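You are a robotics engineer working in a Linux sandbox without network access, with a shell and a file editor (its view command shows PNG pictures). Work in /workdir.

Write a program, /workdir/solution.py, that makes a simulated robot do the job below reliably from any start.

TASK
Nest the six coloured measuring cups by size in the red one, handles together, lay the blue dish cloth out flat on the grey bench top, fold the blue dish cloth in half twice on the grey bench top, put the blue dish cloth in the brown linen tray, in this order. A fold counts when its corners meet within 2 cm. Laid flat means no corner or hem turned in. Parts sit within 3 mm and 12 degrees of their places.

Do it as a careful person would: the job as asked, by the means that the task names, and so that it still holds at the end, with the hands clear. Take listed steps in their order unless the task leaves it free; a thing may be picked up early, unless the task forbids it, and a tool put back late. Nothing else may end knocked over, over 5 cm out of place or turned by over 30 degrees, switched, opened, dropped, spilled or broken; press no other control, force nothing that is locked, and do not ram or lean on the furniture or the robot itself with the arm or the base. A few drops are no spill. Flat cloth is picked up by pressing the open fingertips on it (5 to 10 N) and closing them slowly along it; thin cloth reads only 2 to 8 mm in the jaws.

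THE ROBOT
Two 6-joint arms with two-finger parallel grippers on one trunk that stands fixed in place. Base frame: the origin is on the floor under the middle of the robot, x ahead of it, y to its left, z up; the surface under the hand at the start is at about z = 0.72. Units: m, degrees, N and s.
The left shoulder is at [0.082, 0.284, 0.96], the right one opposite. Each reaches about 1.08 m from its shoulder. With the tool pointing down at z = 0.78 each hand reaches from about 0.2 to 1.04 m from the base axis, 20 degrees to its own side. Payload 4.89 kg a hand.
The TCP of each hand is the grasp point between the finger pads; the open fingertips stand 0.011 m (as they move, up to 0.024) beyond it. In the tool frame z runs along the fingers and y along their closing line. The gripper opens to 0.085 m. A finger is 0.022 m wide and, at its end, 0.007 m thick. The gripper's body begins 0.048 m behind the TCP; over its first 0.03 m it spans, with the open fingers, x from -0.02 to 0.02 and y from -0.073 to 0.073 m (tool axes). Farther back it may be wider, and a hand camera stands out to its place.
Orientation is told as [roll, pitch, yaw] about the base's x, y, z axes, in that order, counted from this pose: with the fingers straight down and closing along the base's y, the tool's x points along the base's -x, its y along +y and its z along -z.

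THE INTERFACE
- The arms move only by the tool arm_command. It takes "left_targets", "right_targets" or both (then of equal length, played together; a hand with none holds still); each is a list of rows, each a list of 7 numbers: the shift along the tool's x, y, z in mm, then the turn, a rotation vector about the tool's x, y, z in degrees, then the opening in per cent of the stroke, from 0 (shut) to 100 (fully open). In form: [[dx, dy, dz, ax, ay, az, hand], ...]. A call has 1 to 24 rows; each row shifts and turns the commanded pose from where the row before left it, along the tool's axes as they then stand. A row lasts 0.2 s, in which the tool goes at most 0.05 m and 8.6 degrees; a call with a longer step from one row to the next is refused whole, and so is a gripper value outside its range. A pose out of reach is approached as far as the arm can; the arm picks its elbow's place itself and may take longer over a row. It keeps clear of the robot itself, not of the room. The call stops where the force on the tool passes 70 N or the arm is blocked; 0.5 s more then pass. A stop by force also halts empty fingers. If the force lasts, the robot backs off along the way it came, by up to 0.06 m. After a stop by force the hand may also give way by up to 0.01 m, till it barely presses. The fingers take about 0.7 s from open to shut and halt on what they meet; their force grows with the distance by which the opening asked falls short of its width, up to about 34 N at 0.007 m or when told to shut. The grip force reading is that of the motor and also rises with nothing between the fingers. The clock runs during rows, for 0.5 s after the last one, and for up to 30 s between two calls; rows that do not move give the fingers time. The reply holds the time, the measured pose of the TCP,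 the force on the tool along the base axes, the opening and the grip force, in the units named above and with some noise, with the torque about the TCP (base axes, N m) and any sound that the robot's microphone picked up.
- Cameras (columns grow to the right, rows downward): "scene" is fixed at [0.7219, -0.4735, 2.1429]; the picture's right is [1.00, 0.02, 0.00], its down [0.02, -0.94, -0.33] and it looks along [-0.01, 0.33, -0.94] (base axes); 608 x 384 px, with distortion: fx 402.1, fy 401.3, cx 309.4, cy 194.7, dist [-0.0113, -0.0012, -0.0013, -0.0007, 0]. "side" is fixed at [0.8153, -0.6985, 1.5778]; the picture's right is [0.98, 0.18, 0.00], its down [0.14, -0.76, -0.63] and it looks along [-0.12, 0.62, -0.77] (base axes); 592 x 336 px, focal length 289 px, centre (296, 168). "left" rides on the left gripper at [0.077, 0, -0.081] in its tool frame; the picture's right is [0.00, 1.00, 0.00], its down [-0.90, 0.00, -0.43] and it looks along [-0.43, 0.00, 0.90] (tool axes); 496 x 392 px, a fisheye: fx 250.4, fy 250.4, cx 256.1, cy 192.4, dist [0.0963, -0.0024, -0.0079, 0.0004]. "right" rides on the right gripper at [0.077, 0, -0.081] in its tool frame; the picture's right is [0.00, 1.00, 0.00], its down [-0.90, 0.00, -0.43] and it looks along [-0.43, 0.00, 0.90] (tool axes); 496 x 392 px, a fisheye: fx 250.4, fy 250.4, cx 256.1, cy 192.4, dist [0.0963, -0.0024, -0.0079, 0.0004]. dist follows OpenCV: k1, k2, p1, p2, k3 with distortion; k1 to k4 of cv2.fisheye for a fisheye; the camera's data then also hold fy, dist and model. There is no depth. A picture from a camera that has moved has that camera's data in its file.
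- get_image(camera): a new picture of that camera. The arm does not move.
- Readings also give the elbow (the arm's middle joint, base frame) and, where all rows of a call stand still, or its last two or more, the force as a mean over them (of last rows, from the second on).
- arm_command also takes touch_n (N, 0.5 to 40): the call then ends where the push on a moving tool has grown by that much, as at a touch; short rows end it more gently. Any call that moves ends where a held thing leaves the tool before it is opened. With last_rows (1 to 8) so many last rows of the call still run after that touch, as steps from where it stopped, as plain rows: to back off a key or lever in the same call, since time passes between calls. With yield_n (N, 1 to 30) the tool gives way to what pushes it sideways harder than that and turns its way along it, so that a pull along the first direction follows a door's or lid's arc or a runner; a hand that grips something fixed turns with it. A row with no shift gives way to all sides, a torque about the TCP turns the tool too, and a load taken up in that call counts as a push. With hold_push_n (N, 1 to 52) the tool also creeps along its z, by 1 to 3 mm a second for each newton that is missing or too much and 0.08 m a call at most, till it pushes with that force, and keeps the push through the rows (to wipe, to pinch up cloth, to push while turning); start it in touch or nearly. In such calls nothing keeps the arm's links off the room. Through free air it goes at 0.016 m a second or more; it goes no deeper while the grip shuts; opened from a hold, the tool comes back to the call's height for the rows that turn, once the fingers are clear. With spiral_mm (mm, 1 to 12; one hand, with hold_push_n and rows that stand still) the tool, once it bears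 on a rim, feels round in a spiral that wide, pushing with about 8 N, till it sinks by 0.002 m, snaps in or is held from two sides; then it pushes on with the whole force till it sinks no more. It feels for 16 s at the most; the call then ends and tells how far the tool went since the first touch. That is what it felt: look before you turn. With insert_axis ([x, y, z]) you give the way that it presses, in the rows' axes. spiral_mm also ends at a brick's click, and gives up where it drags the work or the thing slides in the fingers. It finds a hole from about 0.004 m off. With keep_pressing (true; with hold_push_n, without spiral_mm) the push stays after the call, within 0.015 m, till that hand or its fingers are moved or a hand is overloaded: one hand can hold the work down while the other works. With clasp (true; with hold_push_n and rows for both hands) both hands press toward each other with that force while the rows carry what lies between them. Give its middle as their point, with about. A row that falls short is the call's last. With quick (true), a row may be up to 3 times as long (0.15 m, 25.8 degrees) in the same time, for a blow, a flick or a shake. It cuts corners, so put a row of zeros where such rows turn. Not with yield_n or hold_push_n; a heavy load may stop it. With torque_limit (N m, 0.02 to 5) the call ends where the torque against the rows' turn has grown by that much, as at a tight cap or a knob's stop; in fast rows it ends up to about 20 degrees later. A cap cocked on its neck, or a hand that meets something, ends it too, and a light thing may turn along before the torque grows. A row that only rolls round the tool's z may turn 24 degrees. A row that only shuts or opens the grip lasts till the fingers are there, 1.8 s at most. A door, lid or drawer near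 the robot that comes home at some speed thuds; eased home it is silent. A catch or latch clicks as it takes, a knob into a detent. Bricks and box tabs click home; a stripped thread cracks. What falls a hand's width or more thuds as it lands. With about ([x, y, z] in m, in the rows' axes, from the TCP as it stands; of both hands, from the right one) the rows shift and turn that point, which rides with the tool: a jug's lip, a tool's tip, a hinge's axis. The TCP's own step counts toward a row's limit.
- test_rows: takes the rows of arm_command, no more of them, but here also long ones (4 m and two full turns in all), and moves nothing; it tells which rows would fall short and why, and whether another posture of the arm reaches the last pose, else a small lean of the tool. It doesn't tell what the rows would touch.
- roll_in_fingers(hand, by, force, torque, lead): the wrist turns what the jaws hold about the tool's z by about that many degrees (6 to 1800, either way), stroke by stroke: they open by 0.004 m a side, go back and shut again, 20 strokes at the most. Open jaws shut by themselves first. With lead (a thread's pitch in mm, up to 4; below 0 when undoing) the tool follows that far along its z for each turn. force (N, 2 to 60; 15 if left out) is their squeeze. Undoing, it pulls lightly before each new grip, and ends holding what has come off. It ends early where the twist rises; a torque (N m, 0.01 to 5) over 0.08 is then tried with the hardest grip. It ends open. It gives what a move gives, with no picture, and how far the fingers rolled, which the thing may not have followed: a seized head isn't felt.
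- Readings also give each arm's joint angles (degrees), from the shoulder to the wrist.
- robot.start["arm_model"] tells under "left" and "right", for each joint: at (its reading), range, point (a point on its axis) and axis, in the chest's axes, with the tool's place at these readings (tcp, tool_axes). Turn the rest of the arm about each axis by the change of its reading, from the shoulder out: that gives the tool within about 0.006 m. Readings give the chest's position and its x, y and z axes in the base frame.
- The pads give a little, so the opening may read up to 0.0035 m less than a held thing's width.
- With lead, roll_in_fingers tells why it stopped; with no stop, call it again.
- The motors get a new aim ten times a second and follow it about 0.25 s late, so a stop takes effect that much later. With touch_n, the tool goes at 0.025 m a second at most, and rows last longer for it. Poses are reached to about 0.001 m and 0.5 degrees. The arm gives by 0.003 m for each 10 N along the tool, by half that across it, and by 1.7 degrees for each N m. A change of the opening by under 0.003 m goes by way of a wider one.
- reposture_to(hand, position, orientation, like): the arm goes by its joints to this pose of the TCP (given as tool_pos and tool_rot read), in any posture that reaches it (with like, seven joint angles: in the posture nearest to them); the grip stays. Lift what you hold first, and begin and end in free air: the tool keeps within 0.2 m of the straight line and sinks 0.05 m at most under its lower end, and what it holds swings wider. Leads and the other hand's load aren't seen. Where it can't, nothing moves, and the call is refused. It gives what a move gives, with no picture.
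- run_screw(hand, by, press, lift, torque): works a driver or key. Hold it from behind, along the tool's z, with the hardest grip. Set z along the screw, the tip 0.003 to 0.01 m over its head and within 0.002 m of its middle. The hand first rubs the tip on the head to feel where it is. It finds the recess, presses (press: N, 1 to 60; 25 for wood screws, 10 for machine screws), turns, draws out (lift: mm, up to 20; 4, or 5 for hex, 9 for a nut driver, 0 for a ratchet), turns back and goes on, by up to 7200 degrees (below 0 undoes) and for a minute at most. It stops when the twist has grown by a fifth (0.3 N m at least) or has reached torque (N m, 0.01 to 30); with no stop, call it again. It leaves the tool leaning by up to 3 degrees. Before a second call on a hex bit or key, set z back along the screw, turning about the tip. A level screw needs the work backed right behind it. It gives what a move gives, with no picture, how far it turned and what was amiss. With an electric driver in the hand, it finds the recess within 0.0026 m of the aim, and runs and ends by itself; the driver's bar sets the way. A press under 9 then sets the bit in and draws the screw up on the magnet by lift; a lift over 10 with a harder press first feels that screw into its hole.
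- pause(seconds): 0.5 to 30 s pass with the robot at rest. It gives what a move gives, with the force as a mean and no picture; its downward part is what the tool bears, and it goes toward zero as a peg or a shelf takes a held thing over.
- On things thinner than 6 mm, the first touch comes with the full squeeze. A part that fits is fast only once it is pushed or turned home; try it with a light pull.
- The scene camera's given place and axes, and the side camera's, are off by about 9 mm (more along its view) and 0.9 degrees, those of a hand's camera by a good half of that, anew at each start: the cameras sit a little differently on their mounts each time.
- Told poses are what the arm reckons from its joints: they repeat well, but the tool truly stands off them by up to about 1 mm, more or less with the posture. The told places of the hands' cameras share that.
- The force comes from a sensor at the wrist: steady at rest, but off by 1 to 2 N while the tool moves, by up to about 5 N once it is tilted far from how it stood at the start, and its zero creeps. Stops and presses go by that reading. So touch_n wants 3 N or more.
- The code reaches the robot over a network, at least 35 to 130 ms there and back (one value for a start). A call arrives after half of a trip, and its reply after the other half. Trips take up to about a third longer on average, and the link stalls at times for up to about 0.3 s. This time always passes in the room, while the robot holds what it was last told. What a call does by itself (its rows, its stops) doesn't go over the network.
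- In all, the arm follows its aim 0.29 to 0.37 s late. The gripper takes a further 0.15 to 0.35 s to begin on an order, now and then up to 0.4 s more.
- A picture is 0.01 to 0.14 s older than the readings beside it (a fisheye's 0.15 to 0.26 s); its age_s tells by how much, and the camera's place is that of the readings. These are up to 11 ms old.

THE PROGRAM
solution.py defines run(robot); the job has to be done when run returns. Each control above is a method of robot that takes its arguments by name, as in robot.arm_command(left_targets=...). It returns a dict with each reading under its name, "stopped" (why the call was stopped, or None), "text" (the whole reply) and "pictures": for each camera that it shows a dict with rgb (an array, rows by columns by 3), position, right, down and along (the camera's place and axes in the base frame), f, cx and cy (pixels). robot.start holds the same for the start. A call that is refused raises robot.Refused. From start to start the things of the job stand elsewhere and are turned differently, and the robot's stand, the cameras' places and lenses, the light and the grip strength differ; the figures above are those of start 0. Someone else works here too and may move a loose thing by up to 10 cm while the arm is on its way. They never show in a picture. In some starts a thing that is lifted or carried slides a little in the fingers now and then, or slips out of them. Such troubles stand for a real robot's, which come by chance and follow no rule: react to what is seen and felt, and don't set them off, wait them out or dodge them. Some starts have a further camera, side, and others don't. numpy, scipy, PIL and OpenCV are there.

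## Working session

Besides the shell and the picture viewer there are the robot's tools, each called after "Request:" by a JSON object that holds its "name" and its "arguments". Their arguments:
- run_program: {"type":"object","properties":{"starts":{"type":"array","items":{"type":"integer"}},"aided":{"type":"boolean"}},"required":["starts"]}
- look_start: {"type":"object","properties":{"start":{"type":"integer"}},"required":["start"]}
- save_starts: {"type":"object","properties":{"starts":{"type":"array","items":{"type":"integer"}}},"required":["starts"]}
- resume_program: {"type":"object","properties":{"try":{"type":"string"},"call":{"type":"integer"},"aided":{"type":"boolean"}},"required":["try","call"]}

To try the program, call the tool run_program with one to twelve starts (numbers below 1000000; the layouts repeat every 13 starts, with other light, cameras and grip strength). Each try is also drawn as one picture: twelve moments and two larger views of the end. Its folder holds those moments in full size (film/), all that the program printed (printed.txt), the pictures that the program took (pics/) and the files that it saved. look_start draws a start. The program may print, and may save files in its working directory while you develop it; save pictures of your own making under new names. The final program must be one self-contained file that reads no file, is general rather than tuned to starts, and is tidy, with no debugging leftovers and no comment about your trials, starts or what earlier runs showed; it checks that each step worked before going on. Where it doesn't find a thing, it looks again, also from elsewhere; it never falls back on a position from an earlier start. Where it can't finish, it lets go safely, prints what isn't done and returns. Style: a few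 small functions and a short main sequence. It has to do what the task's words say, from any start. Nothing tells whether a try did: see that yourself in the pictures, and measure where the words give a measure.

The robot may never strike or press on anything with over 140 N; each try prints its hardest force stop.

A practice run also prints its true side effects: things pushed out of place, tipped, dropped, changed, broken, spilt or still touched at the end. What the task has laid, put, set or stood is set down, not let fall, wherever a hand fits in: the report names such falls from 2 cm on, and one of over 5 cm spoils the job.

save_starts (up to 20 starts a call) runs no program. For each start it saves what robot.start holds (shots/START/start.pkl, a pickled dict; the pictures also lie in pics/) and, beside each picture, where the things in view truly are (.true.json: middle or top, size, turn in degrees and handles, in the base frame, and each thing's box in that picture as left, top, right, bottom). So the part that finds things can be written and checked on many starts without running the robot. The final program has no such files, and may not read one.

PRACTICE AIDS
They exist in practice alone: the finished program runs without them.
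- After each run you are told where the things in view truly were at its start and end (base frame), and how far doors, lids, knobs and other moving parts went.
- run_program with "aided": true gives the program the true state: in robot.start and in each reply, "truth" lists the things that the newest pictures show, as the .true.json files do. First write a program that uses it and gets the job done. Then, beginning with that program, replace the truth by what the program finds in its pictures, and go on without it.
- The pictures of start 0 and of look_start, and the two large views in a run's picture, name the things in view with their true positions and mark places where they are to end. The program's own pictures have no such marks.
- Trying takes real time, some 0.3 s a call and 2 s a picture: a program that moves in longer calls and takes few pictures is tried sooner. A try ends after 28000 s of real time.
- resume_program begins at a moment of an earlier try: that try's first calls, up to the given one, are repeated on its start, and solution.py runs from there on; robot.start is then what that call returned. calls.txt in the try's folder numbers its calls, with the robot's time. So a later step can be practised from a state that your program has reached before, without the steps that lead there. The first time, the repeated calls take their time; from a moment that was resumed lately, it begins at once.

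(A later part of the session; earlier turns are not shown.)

```bash
cd /workdir && cat src/cloth_see.py
```

```text
SIDE = 0.33                            # the cloth's side
CELL = 0.002                           # grain of the top views
HEM_STEP = 0.015
Spot = namedtuple("Spot", "pos hems kind fit")         # on the cloth's outline; hems: along the stripes, then across them


def stripes(across):
    """How blue the cloth is at this distance from the hem that has a blue stripe."""
    return np.clip((0.0128 - np.abs((across + 0.0042 + 0.0198) % 0.0396 - 0.0198)) / 0.004 + 0.5, 0, 1)


def blueness(rgb):
    """From 0 to 1 for each pixel: how much it has the blue of the cloth."""
    logs = np.log(rgb.astype(np.float32) + 6)
    logs -= np.median(logs[::4, ::4].reshape(-1, 3) - logs[::4, ::4, 1].reshape(-1, 1), axis=0)
    tint = np.minimum(logs[..., 2] - logs[..., 0], 3.0 * (logs[..., 1] - logs[..., 0]))
    return np.clip((cv2.GaussianBlur(tint, (0, 0), 0.5) - 0.15) / 0.42, 0, 1)


def disc(radius):
    size = 2 * int(round(radius / CELL)) + 1
    return cv2.getStructuringElement(cv2.MORPH_ELLIPSE, (size, size))


class TopView:
    """The cloth as seen from straight above, on a grid round a point of the bench."""

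    def __init__(self, view, middle, reach=0.32):
        count = int(reach / CELL)
        self.origin = np.asarray(middle, float) - [count * CELL, count * CELL, 0]
        self.points = self.place(np.stack(np.mgrid[:2 * count + 1, :2 * count + 1], -1))
        blue = view.sample(self.points, blueness(view.rgb))
        solid = cv2.morphologyEx((blue > 0.6).astype(np.uint8), cv2.MORPH_OPEN, np.ones((2, 2), np.uint8))
        labels, count = ndimage.label(cv2.morphologyEx(solid, cv2.MORPH_CLOSE, disc(0.014)))
        sizes = np.bincount(labels.ravel(), minlength=2)[1:]
        self.mask = ndimage.binary_fill_holes(labels == 1 + sizes.argmax())
        self.blue = blue * cv2.dilate(self.mask.astype(np.uint8), disc(0.024))
        self.soft = cv2.GaussianBlur(self.blue, (0, 0), 0.6)
        self.area = self.mask.sum() * CELL ** 2
        self.body = self.points[self.mask]

    def place(self, cells):
        cells = np.asarray(cells, float)
        return self.origin + np.concatenate([cells * CELL, np.zeros_like(cells[..., :1])], -1)

    def at(self, points, image):
        return value_at(image, (np.asarray(points) - self.origin)[..., 1::-1] / CELL)


def weave(along, across, kind):
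    """How blue the flat cloth is at these distances from the two hems of a corner."""
    inside = ramp(np.minimum(along, SIDE - along), 0.004) * ramp(np.minimum(across, SIDE - across), 0.004)
    return inside * stripes(SIDE - across if kind else across)


def corner_window(along, across):
    near = (np.minimum(along, across) > -0.028) & (np.maximum(along, across) < 0.075) & (along + across < 0.095)
    return near * (0.4 + (np.hypot(along, across) < 0.04))


def fit_patch(top, spot, run, window):
    """Fits a spot that lies this far along and across the stripes from its corner; a fit of 1 is perfect."""
    along, across = np.meshgrid(*[np.arange(-0.027, 0.075, CELL)] * 2)
    weight = window(along, across)
    along, across, weight = (v[weight > 0] for v in (along, across, weight))
    blue = weave(along + run[0], across + run[1], spot.kind)

    def misfit(x):
        first, second = spot.hems @ turn(UP, -np.degrees(x[2]))
        return top.at(spot.pos + level(x) + along[:, None] * first + across[:, None] * second, top.soft) - blue

    x, left = solve(misfit, np.zeros(3), 0.5, (np.zeros(3), np.array([150.0, 150.0, 1.0])), rounds=6)
    return Spot(spot.pos + level(x), spot.hems @ turn(UP, -np.degrees(x[2])), spot.kind,
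                1 - np.average(left ** 2, weights=weight) / 0.25)


def trace_hem(top, corner, hem):
    """Follows one hem from a corner for as long as it lies open on the bench; gives (length, spot) pairs."""
    def window(*offsets):
        return (np.abs(offsets[hem]) < 0.02) * (np.abs(offsets[1 - hem] - 0.014) < 0.03)

    spot, trace, misses = corner, [], 0
    for length in np.arange(HEM_STEP, SIDE - 0.01, HEM_STEP):
        ahead = spot._replace(pos=spot.pos + HEM_STEP * spot.hems[hem])
        spot = fit_patch(top, ahead, np.eye(2)[hem] * length, window)
        if spot.fit > 0.84 and spot.hems[hem] @ ahead.hems[hem] > 0.96:
            trace.append((length, spot))
            misses = 0
        elif (misses := misses + 1) > 2:
            break
        else:
            spot = ahead
    return trace


def find_corners(top, least=0.8):
    """The corners that lie open on the bench, best first."""
    rows, cols = np.nonzero(top.mask)
    padded = np.pad(top.blue, 60)[rows.min():rows.max() + 121, cols.min():cols.max() + 121][::2, ::2]
    offsets = np.stack(np.mgrid[-22:23, -22:23], -1) * 2 * CELL
    scores, guesses = [], []
    for angle, kind, side in itertools.product(range(0, 360, 6), (0, 1), (90, -90)):
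        hems = np.array([heading(angle), heading(angle + side)])
        along, across = np.moveaxis(offsets @ hems[:, :2].T, 2, 0)
        blue, weight = weave(along, across, kind).astype(np.float32), corner_window(along, across).astype(np.float32)
        error = (cv2.matchTemplate(padded ** 2, weight, cv2.TM_CCORR) + np.sum(weight * blue ** 2)
                 - 2 * cv2.matchTemplate(padded, weight * blue, cv2.TM_CCORR))
        scores.append(1 - error / weight.sum() / 0.25)
        guesses.append((hems, kind, 0))
    best, which = np.max(scores, axis=0), np.argmax(scores, axis=0)
    peaks = np.argwhere((best == ndimage.maximum_filter(best, 9)) & (best > least - 0.15))
    rough = [Spot(top.place(2 * cell + [rows.min() - 16, cols.min() - 16]), *guesses[which[tuple(cell)]]) for cell in peaks]
    corners = []
    for corner in sorted((fit_patch(top, spot, (0, 0), corner_window) for spot in rough), key=lambda c: -c.fit):
        if corner.fit > least and all(np.linalg.norm(corner.pos - c.pos) > 0.05 for c in corners):
            corners.append(corner)
    return corners


def find_tips(top):
    """The points where the cloth's outline sticks out, as (place, direction into the cloth, bluntness)."""
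    outline = max(cv2.findContours(top.mask.astype(np.uint8), cv2.RETR_EXTERNAL, cv2.CHAIN_APPROX_NONE)[0], key=len)
    cells = outline[:, 0, ::-1]
    window = disc(0.05).astype(np.float32)
    cover = cv2.filter2D(top.mask.astype(np.float32), -1, window / window.sum())[cells[:, 0], cells[:, 1]]
    tips = []
    for i in np.argsort(cover):
        place = top.place(cells[i])
        if cover[i] < 0.52 and all(np.linalg.norm(place - tip[0]) > 0.06 for tip in tips):
            near = top.body[np.linalg.norm(top.body - place, axis=1) < 0.055]
            tips.append((place, unit(near.mean(axis=0) - place), cover[i]))
    return tips


def see_cloth(rig, bench, aim):
    """A top view of the cloth, from over the place where it is expected or else from over where it shows."""
    detours = [bench.at(bench.edge + 0.2), bench.tray.middle, bench.at(bench.edge + 0.45), bench.cups]
    for _ in range(8):
        aim = level(aim) + (BENCH_Z + 0.001) * UP
        view = rig.look("right", aim - [0.02, 0, 0], 0.5)
        top = TopView(view, aim)
        if top.area > 0.06 * SIDE ** 2:
            middle = (top.body.min(axis=0) + top.body.max(axis=0)) / 2
            if np.linalg.norm(middle - aim) < 0.09:
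                bench.update(Colours(view))
                return top
            aim = middle
        elif detours:
            aim = detours.pop(0)
    raise Stuck("the cloth is nowhere in sight")
```

Request:
{"name": "run_program", "arguments": {"starts": [140,141,142,143,144,145,146,147], "aided": true}}

```text
start 140: the program ran to its end; ended at 366 s after 173 calls; force stops 0; side effects: none; picture: runs/025_start140/film.png
truly, at the start (base frame, m): orange nesting cup middle [0.85, 0.412, 0.76], turned 28.0 degrees; yellow nesting cup middle [0.583, 0.335, 0.76], turned 100.0 degrees; green nesting cup middle [0.971, 0.198, 0.745], turned 11.0 degrees; blue nesting cup middle [0.723, 0.336, 0.76], turned -90.0 degrees; purple nesting cup middle [0.683, 0.182, 0.76], turned -98.0 degrees; blue dish cloth middle [0.744, -0.044, 0.744], its own corners [[0.686, -0.055, 0.721], [0.726, -0.14, 0.721], [0.78, -0.11, 0.721], [0.755, 0.093, 0.731]], 20% lying open; grey bench top top [0.889, -0.04, 0.72], turned -90.0 degrees; linen tray top [0.796, -0.427, 0.725], turned -70.0 degrees; red nesting cup middle [0.775, 0.245, 0.76], turned 90.0 degrees; drying board middle [0.744, 0.295, 0.726], turned -90.0 degrees
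truly, at the end (base frame, m): orange nesting cup middle [0.776, 0.248, 0.764], turned 90.0 degrees; yellow nesting cup middle [0.776, 0.25, 0.768], turned 90.0 degrees; green nesting cup middle [0.777, 0.252, 0.772], turned 90.0 degrees; blue nesting cup middle [0.777, 0.254, 0.776], turned 90.0 degrees; purple nesting cup middle [0.777, 0.256, 0.78], turned 90.0 degrees; blue dish cloth middle [0.795, -0.415, 0.736], its own corners [[0.885, -0.468, 0.731], [0.884, -0.455, 0.726], [0.907, -0.442, 0.726], [0.884, -0.459, 0.726]], 24% lying open; grey bench top top [0.889, -0.04, 0.72], turned -90.0 degrees; linen tray top [0.796, -0.427, 0.725], turned -70.0 degrees; drying board middle [0.744, 0.295, 0.726], turned -90.0 degrees; red nesting cup middle [0.775, 0.245, 0.76], turned 90.0 degrees; brown linen tray middle [0.796, -0.427, 0.735], turned -70.0 degrees
truly, parts that move: door lever turns from 0 (shut) to 40 (open) degrees: -0 at the start, -0 to -0 on the way, -0 at the end

start 141: the program ran to its end; ended at 470 s after 217 calls; force stops 0; side effects: none; picture: runs/025_start141/film.png
truly, at the start (base frame, m): orange nesting cup middle [0.85, 0.443, 0.756], turned -9.0 degrees; yellow nesting cup middle [0.588, 0.375, 0.76], turned 86.0 degrees; green nesting cup middle [0.863, 0.166, 0.76], turned -91.0 degrees; blue nesting cup middle [0.716, 0.415, 0.76], turned 83.0 degrees; purple nesting cup middle [0.624, 0.184, 0.76], turned -179.0 degrees; blue dish cloth middle [0.716, -0.066, 0.742], its own corners [[0.662, -0.059, 0.721], [0.678, -0.152, 0.721], [0.703, -0.136, 0.722], [0.819, 0.02, 0.721]], 22% lying open; grey bench top top [0.889, -0.04, 0.72], turned -90.0 degrees; linen tray top [0.87, -0.423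, 0.725], turned -121.0 degrees; red nesting cup middle [0.775, 0.245, 0.76], turned 90.0 degrees; drying board middle [0.744, 0.295, 0.726], turned -90.0 degrees
truly, at the end (base frame, m): orange nesting cup middle [0.775, 0.246, 0.764], turned 90.0 degrees; yellow nesting cup middle [0.775, 0.249, 0.768], turned 89.0 degrees; green nesting cup middle [0.776, 0.251, 0.772], turned 89.0 degrees; blue nesting cup middle [0.776, 0.252, 0.776], turned 90.0 degrees; purple nesting cup middle [0.775, 0.255, 0.78], turned 88.0 degrees; blue dish cloth middle [0.864, -0.415, 0.735], its own corners [[0.895, -0.514, 0.73], [0.899, -0.515, 0.731], [0.878, -0.521, 0.729], [0.869, -0.51, 0.73]], 23% lying open; grey bench top top [0.889, -0.04, 0.72], turned -90.0 degrees; linen tray top [0.87, -0.423, 0.725], turned -121.0 degrees; drying board middle [0.744, 0.295, 0.726], turned -90.0 degrees; red nesting cup middle [0.775, 0.245, 0.76], turned 90.0 degrees; brown linen tray middle [0.87, -0.423, 0.735], turned -121.0 degrees

start 142: the program ran to its end; ended at 489 s after 207 calls; force stops 0; side effects: none; picture: runs/025_start142/film.png
truly, at the start (base frame, m): orange nesting cup middle [0.727, 0.342, 0.76], turned -90.0 degrees; yellow nesting cup middle [0.491, 0.425, 0.76], turned 95.0 degrees; green nesting cup middle [0.876, 0.231, 0.738], turned -14.0 degrees; blue nesting cup middle [0.623, 0.336, 0.76], turned -90.0 degrees; purple nesting cup middle [0.511, 0.265, 0.76], turned 161.0 degrees; blue dish cloth middle [0.609, -0.072, 0.744], its own corners [[0.556, -0.075, 0.721], [0.601, -0.155, 0.721], [0.615, -0.127, 0.721], [0.649, 0.063, 0.721]], 22% lying open; grey bench top top [0.789, -0.04, 0.72], turned -90.0 degrees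; linen tray top [0.727, -0.394, 0.725], turned -124.0 degrees; red nesting cup middle [0.675, 0.245, 0.76], turned 90.0 degrees; drying board middle [0.644, 0.295, 0.726], turned -90.0 degrees; brown linen tray middle [0.727, -0.394, 0.735], turned -124.0 degrees
truly, at the end (base frame, m): orange nesting cup middle [0.676, 0.246, 0.764], turned 90.0 degrees; yellow nesting cup middle [0.675, 0.249, 0.768], turned 90.0 degrees; green nesting cup middle [0.675, 0.251, 0.772], turned 90.0 degrees; blue nesting cup middle [0.675, 0.252, 0.776], turned 90.0 degrees; purple nesting cup middle [0.675, 0.256, 0.78], turned 90.0 degrees; blue dish cloth middle [0.725, -0.395, 0.737], its own corners [[0.746, -0.5, 0.732], [0.745, -0.485, 0.726], [0.754, -0.494, 0.726], [0.749, -0.494, 0.727]], 24% lying open; grey bench top top [0.789, -0.04, 0.72], turned -90.0 degrees; linen tray top [0.727, -0.394, 0.725], turned -124.0 degrees; drying board middle [0.644, 0.295, 0.726], turned -90.0 degrees; red nesting cup middle [0.675, 0.245, 0.76], turned 90.0 degrees; brown linen tray middle [0.727, -0.394, 0.735], turned -124.0 degrees; door lever middle [0.339, 0.772, 1.021], turned to -0.0 degrees (shut 0.0, open 40.0)
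truly, parts that move: door lever turns from 0 (shut) to 40 (open) degrees: -0 at the start, -0 to -0 on the way, -0 at the end

start 143: the program ran to its end; ended at 611 s after 239 calls; force stops 0; side effects: none; picture: runs/025_start143/film.png
truly, at the start (base frame, m): orange nesting cup middle [0.797, 0.457, 0.748], turned 177.0 degrees; yellow nesting cup middle [0.599, 0.431, 0.758], turned -48.0 degrees; green nesting cup middle [0.904, 0.325, 0.76], turned 19.0 degrees; blue nesting cup middle [0.723, 0.336, 0.76], turned -90.0 degrees; purple nesting cup middle [0.671, 0.255, 0.76], turned 90.0 degrees; blue dish cloth middle [0.705, -0.099, 0.743], its own corners [[0.649, -0.088, 0.721], [0.642, -0.199, 0.721], [0.696, -0.16, 0.721], [0.766, 0.028, 0.721]], 22% lying open; grey bench top top [0.889, -0.04, 0.72], turned -90.0 degrees; linen tray top [0.818, -0.374, 0.725], turned -75.0 degrees; red nesting cup middle [0.775, 0.245, 0.76], turned 90.0 degrees; drying board middle [0.744, 0.295, 0.726], turned -90.0 degrees
truly, at the end (base frame, m): orange nesting cup middle [0.777, 0.253, 0.764], turned 89.0 degrees; yellow nesting cup middle [0.777, 0.255, 0.768], turned 88.0 degrees; green nesting cup middle [0.778, 0.256, 0.772], turned 88.0 degrees; blue nesting cup middle [0.778, 0.258, 0.776], turned 88.0 degrees; purple nesting cup middle [0.778, 0.262, 0.78], turned 88.0 degrees; blue dish cloth middle [0.717, -0.027, 0.722], its own corners [[0.55, -0.193, 0.721], [0.555, 0.14, 0.728], [0.884, 0.138, 0.722], [0.877, -0.186, 0.721]], 97% lying open; grey bench top top [0.889, -0.04, 0.72], turned -90.0 degrees; linen tray top [0.818, -0.374, 0.725], turned -75.0 degrees; red nesting cup middle [0.777, 0.251,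 0.76], turned 88.0 degrees; drying board middle [0.747, 0.302, 0.726], turned -92.0 degrees; brown linen tray middle [0.818, -0.374, 0.735], turned -75.0 degrees
the cloth isn't laid flat

start 144: the program ran to its end; ended at 358 s after 171 calls; force stops 0; side effects: none; picture: runs/025_start144/film.png
truly, at the start (base frame, m): orange nesting cup middle [0.764, 0.463, 0.75], turned 46.0 degrees; yellow nesting cup middle [0.519, 0.34, 0.76], turned -90.0 degrees; green nesting cup middle [0.827, 0.186, 0.76], turned -31.0 degrees; blue nesting cup middle [0.623, 0.336, 0.76], turned -90.0 degrees; purple nesting cup middle [0.571, 0.255, 0.76], turned 90.0 degrees; blue dish cloth middle [0.612, -0.096, 0.741], its own corners [[0.55, -0.092, 0.721], [0.564, -0.186, 0.721], [0.636, -0.17, 0.721], [0.697, 0.012, 0.721]], 22% lying open; grey bench top top [0.789, -0.04, 0.72], turned -90.0 degrees; linen tray top [0.718, -0.419, 0.725], turned -90.0 degrees; red nesting cup middle [0.675, 0.245, 0.76], turned 90.0 degrees; drying board middle [0.644, 0.295, 0.726], turned -90.0 degrees; brown linen tray middle [0.718, -0.419, 0.735], turned -90.0 degrees
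truly, at the end (base frame, m): orange nesting cup middle [0.675, 0.249, 0.764], turned 90.0 degrees; yellow nesting cup middle [0.675, 0.25, 0.768], turned 90.0 degrees; green nesting cup middle [0.674, 0.253, 0.772], turned 90.0 degrees; blue nesting cup middle [0.675, 0.255, 0.776], turned 90.0 degrees; purple nesting cup middle [0.675, 0.257, 0.78], turned 89.0 degrees; blue dish cloth middle [0.614, -0.078, 0.726], its own corners [[0.684, -0.16, 0.721], [0.688, -0.161, 0.723], [0.696, -0.161, 0.725], [0.684, -0.158, 0.726]], 25% lying open; grey bench top top [0.789, -0.04, 0.72], turned -90.0 degrees; linen tray top [0.718, -0.419, 0.725], turned -90.0 degrees; drying board middle [0.644, 0.295, 0.726], turned -90.0 degrees; red nesting cup middle [0.675, 0.246, 0.76], turned 90.0 degrees

start 145: the program ran to its end; ended at 596 s after 248 calls; force stops 0; side effects: none; picture: runs/025_start145/film.png
truly, at the start (base frame, m): orange nesting cup middle [0.727, 0.442, 0.76], turned -90.0 degrees; yellow nesting cup middle [0.491, 0.374, 0.76], turned -71.0 degrees; green nesting cup middle [0.808, 0.251, 0.748], turned 16.0 degrees; blue nesting cup middle [0.623, 0.436, 0.76], turned -90.0 degrees; purple nesting cup middle [0.522, 0.221, 0.748], turned -130.0 degrees; blue dish cloth middle [0.646, -0.014, 0.74], its own corners [[0.592, -0.044, 0.721], [0.643, -0.118, 0.721], [0.68, -0.081, 0.721], [0.668, 0.14, 0.721]], 23% lying open; grey bench top top [0.789, 0.06, 0.72], turned -90.0 degrees; linen tray top [0.749, -0.273, 0.725], turned -67.0 degrees; red nesting cup middle [0.675, 0.345, 0.76], turned 90.0 degrees; drying board middle [0.644, 0.395, 0.726], turned -90.0 degrees; brown linen tray middle [0.749, -0.273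, 0.735], turned -67.0 degrees
truly, at the end (base frame, m): orange nesting cup middle [0.676, 0.347, 0.764], turned 90.0 degrees; yellow nesting cup middle [0.676, 0.35, 0.768], turned 90.0 degrees; green nesting cup middle [0.677, 0.351, 0.772], turned 90.0 degrees; blue nesting cup middle [0.677, 0.353, 0.776], turned 90.0 degrees; purple nesting cup middle [0.677, 0.356, 0.78], turned 90.0 degrees; blue dish cloth middle [0.629, 0.102, 0.728], its own corners [[0.716, 0.021, 0.721], [0.745, 0.127, 0.733], [0.694, 0.096, 0.721], [0.664, -0.003, 0.734]], 32% lying open; grey bench top top [0.789, 0.06, 0.72], turned -90.0 degrees; linen tray top [0.749, -0.273, 0.725], turned -67.0 degrees; red nesting cup middle [0.675, 0.345, 0.76], turned 90.0 degrees; drying board middle [0.644, 0.395, 0.726], turned -90.0 degrees

start 146: the program ran to its end; ended at 612 s after 237 calls; force stops 0; side effects: none; picture: runs/025_start146/film.png
truly, at the start (base frame, m): orange nesting cup middle [0.777, 0.392, 0.76], turned -90.0 degrees; yellow nesting cup middle [0.557, 0.446, 0.76], turned 18.0 degrees; green nesting cup middle [0.87, 0.181, 0.748], turned -15.0 degrees; blue nesting cup middle [0.673, 0.386, 0.76], turned -90.0 degrees; purple nesting cup middle [0.605, 0.278, 0.76], turned 2.0 degrees; blue dish cloth middle [0.627, -0.032, 0.74], its own corners [[0.583, -0.053, 0.721], [0.633, -0.136, 0.721], [0.658, -0.094, 0.722], [0.652, 0.131, 0.723]], 24% lying open; grey bench top top [0.839, 0.01, 0.72], turned -90.0 degrees; linen tray top [0.717, -0.298, 0.725], turned -85.0 degrees; red nesting cup middle [0.725, 0.295, 0.76], turned 90.0 degrees; drying board middle [0.694, 0.345, 0.726], turned -90.0 degrees; brown linen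 tray middle [0.717, -0.298, 0.735], turned -85.0 degrees
truly, at the end (base frame, m): orange nesting cup middle [0.725, 0.298, 0.764], turned 90.0 degrees; yellow nesting cup middle [0.726, 0.3, 0.768], turned 90.0 degrees; green nesting cup middle [0.726, 0.302, 0.772], turned 90.0 degrees; blue nesting cup middle [0.726, 0.304, 0.776], turned 90.0 degrees; purple nesting cup middle [0.726, 0.306, 0.78], turned 90.0 degrees; blue dish cloth middle [0.717, -0.291, 0.733], its own corners [[0.809, -0.35, 0.726], [0.809, -0.351, 0.728], [0.789, -0.368, 0.728], [0.795, -0.355, 0.726]], 24% lying open; grey bench top top [0.839, 0.01, 0.72], turned -90.0 degrees; linen tray top [0.717, -0.298, 0.725], turned -85.0 degrees; drying board middle [0.694, 0.345, 0.726], turned -90.0 degrees; red nesting cup middle [0.725, 0.295, 0.76], turned 90.0 degrees; brown linen tray middle [0.717, -0.298, 0.735], turned -85.0 degrees; door lever middle [0.389, 0.822, 1.021], turned to -0.0 degrees (shut 0.0, open 40.0)
truly, parts that move: door lever turns from 0 (shut) to 40 (open) degrees: -0 at the start, -0 to -0 on the way, -0 at the end

start 147: the program ran to its end; ended at 425 s after 195 calls; force stops 0; side effects: none; picture: runs/025_start147/film.png
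truly, at the start (base frame, m): orange nesting cup middle [0.889, 0.425, 0.76], turned 139.0 degrees; yellow nesting cup middle [0.608, 0.478, 0.747], turned 95.0 degrees; green nesting cup middle [0.946, 0.225, 0.748], turned -94.0 degrees; blue nesting cup middle [0.722, 0.42, 0.76], turned 100.0 degrees; purple nesting cup middle [0.671, 0.255, 0.76], turned 90.0 degrees; blue dish cloth middle [0.816, -0.108, 0.741], its own corners [[0.771, -0.133, 0.721], [0.848, -0.199, 0.721], [0.855, -0.168, 0.724], [0.787, 0.044, 0.721]], 23% lying open; grey bench top top [0.889, -0.04, 0.72], turned -90.0 degrees; linen tray top [0.884, -0.346, 0.725], turned -101.0 degrees; drying board middle [0.744, 0.295, 0.726], turned -90.0 degrees; red nesting cup middle [0.775, 0.245, 0.76], turned 90.0 degrees
truly, at the end (base frame, m): orange nesting cup middle [0.774, 0.248, 0.764], turned 90.0 degrees; yellow nesting cup middle [0.774, 0.25, 0.768], turned 90.0 degrees; green nesting cup middle [0.774, 0.252, 0.772], turned 89.0 degrees; blue nesting cup middle [0.774, 0.255, 0.776], turned 89.0 degrees; purple nesting cup middle [0.774, 0.258, 0.78], turned 89.0 degrees; blue dish cloth middle [0.875, -0.345, 0.731], its own corners [[0.934, -0.431, 0.738], [0.921, -0.418, 0.726], [0.956, -0.437, 0.726], [0.929, -0.432, 0.731]], 27% lying open; grey bench top top [0.889, -0.04, 0.72], turned -90.0 degrees; linen tray top [0.884, -0.348, 0.725], turned -101.0 degrees; drying board middle [0.744, 0.295, 0.726], turned -90.0 degrees; door lever middle [0.439, 0.772, 1.021], turned to -0.0 degrees (shut 0.0, open 40.0); red nesting cup middle [0.775, 0.245, 0.76], turned 90.0 degrees; brown linen tray middle [0.884, -0.348, 0.735], turned -101.0 degrees
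truly, parts that move: door lever turns from 0 (shut) to 40 (open) degrees: -0 at the start, -0 to -0 on the way, -0 at the end
```

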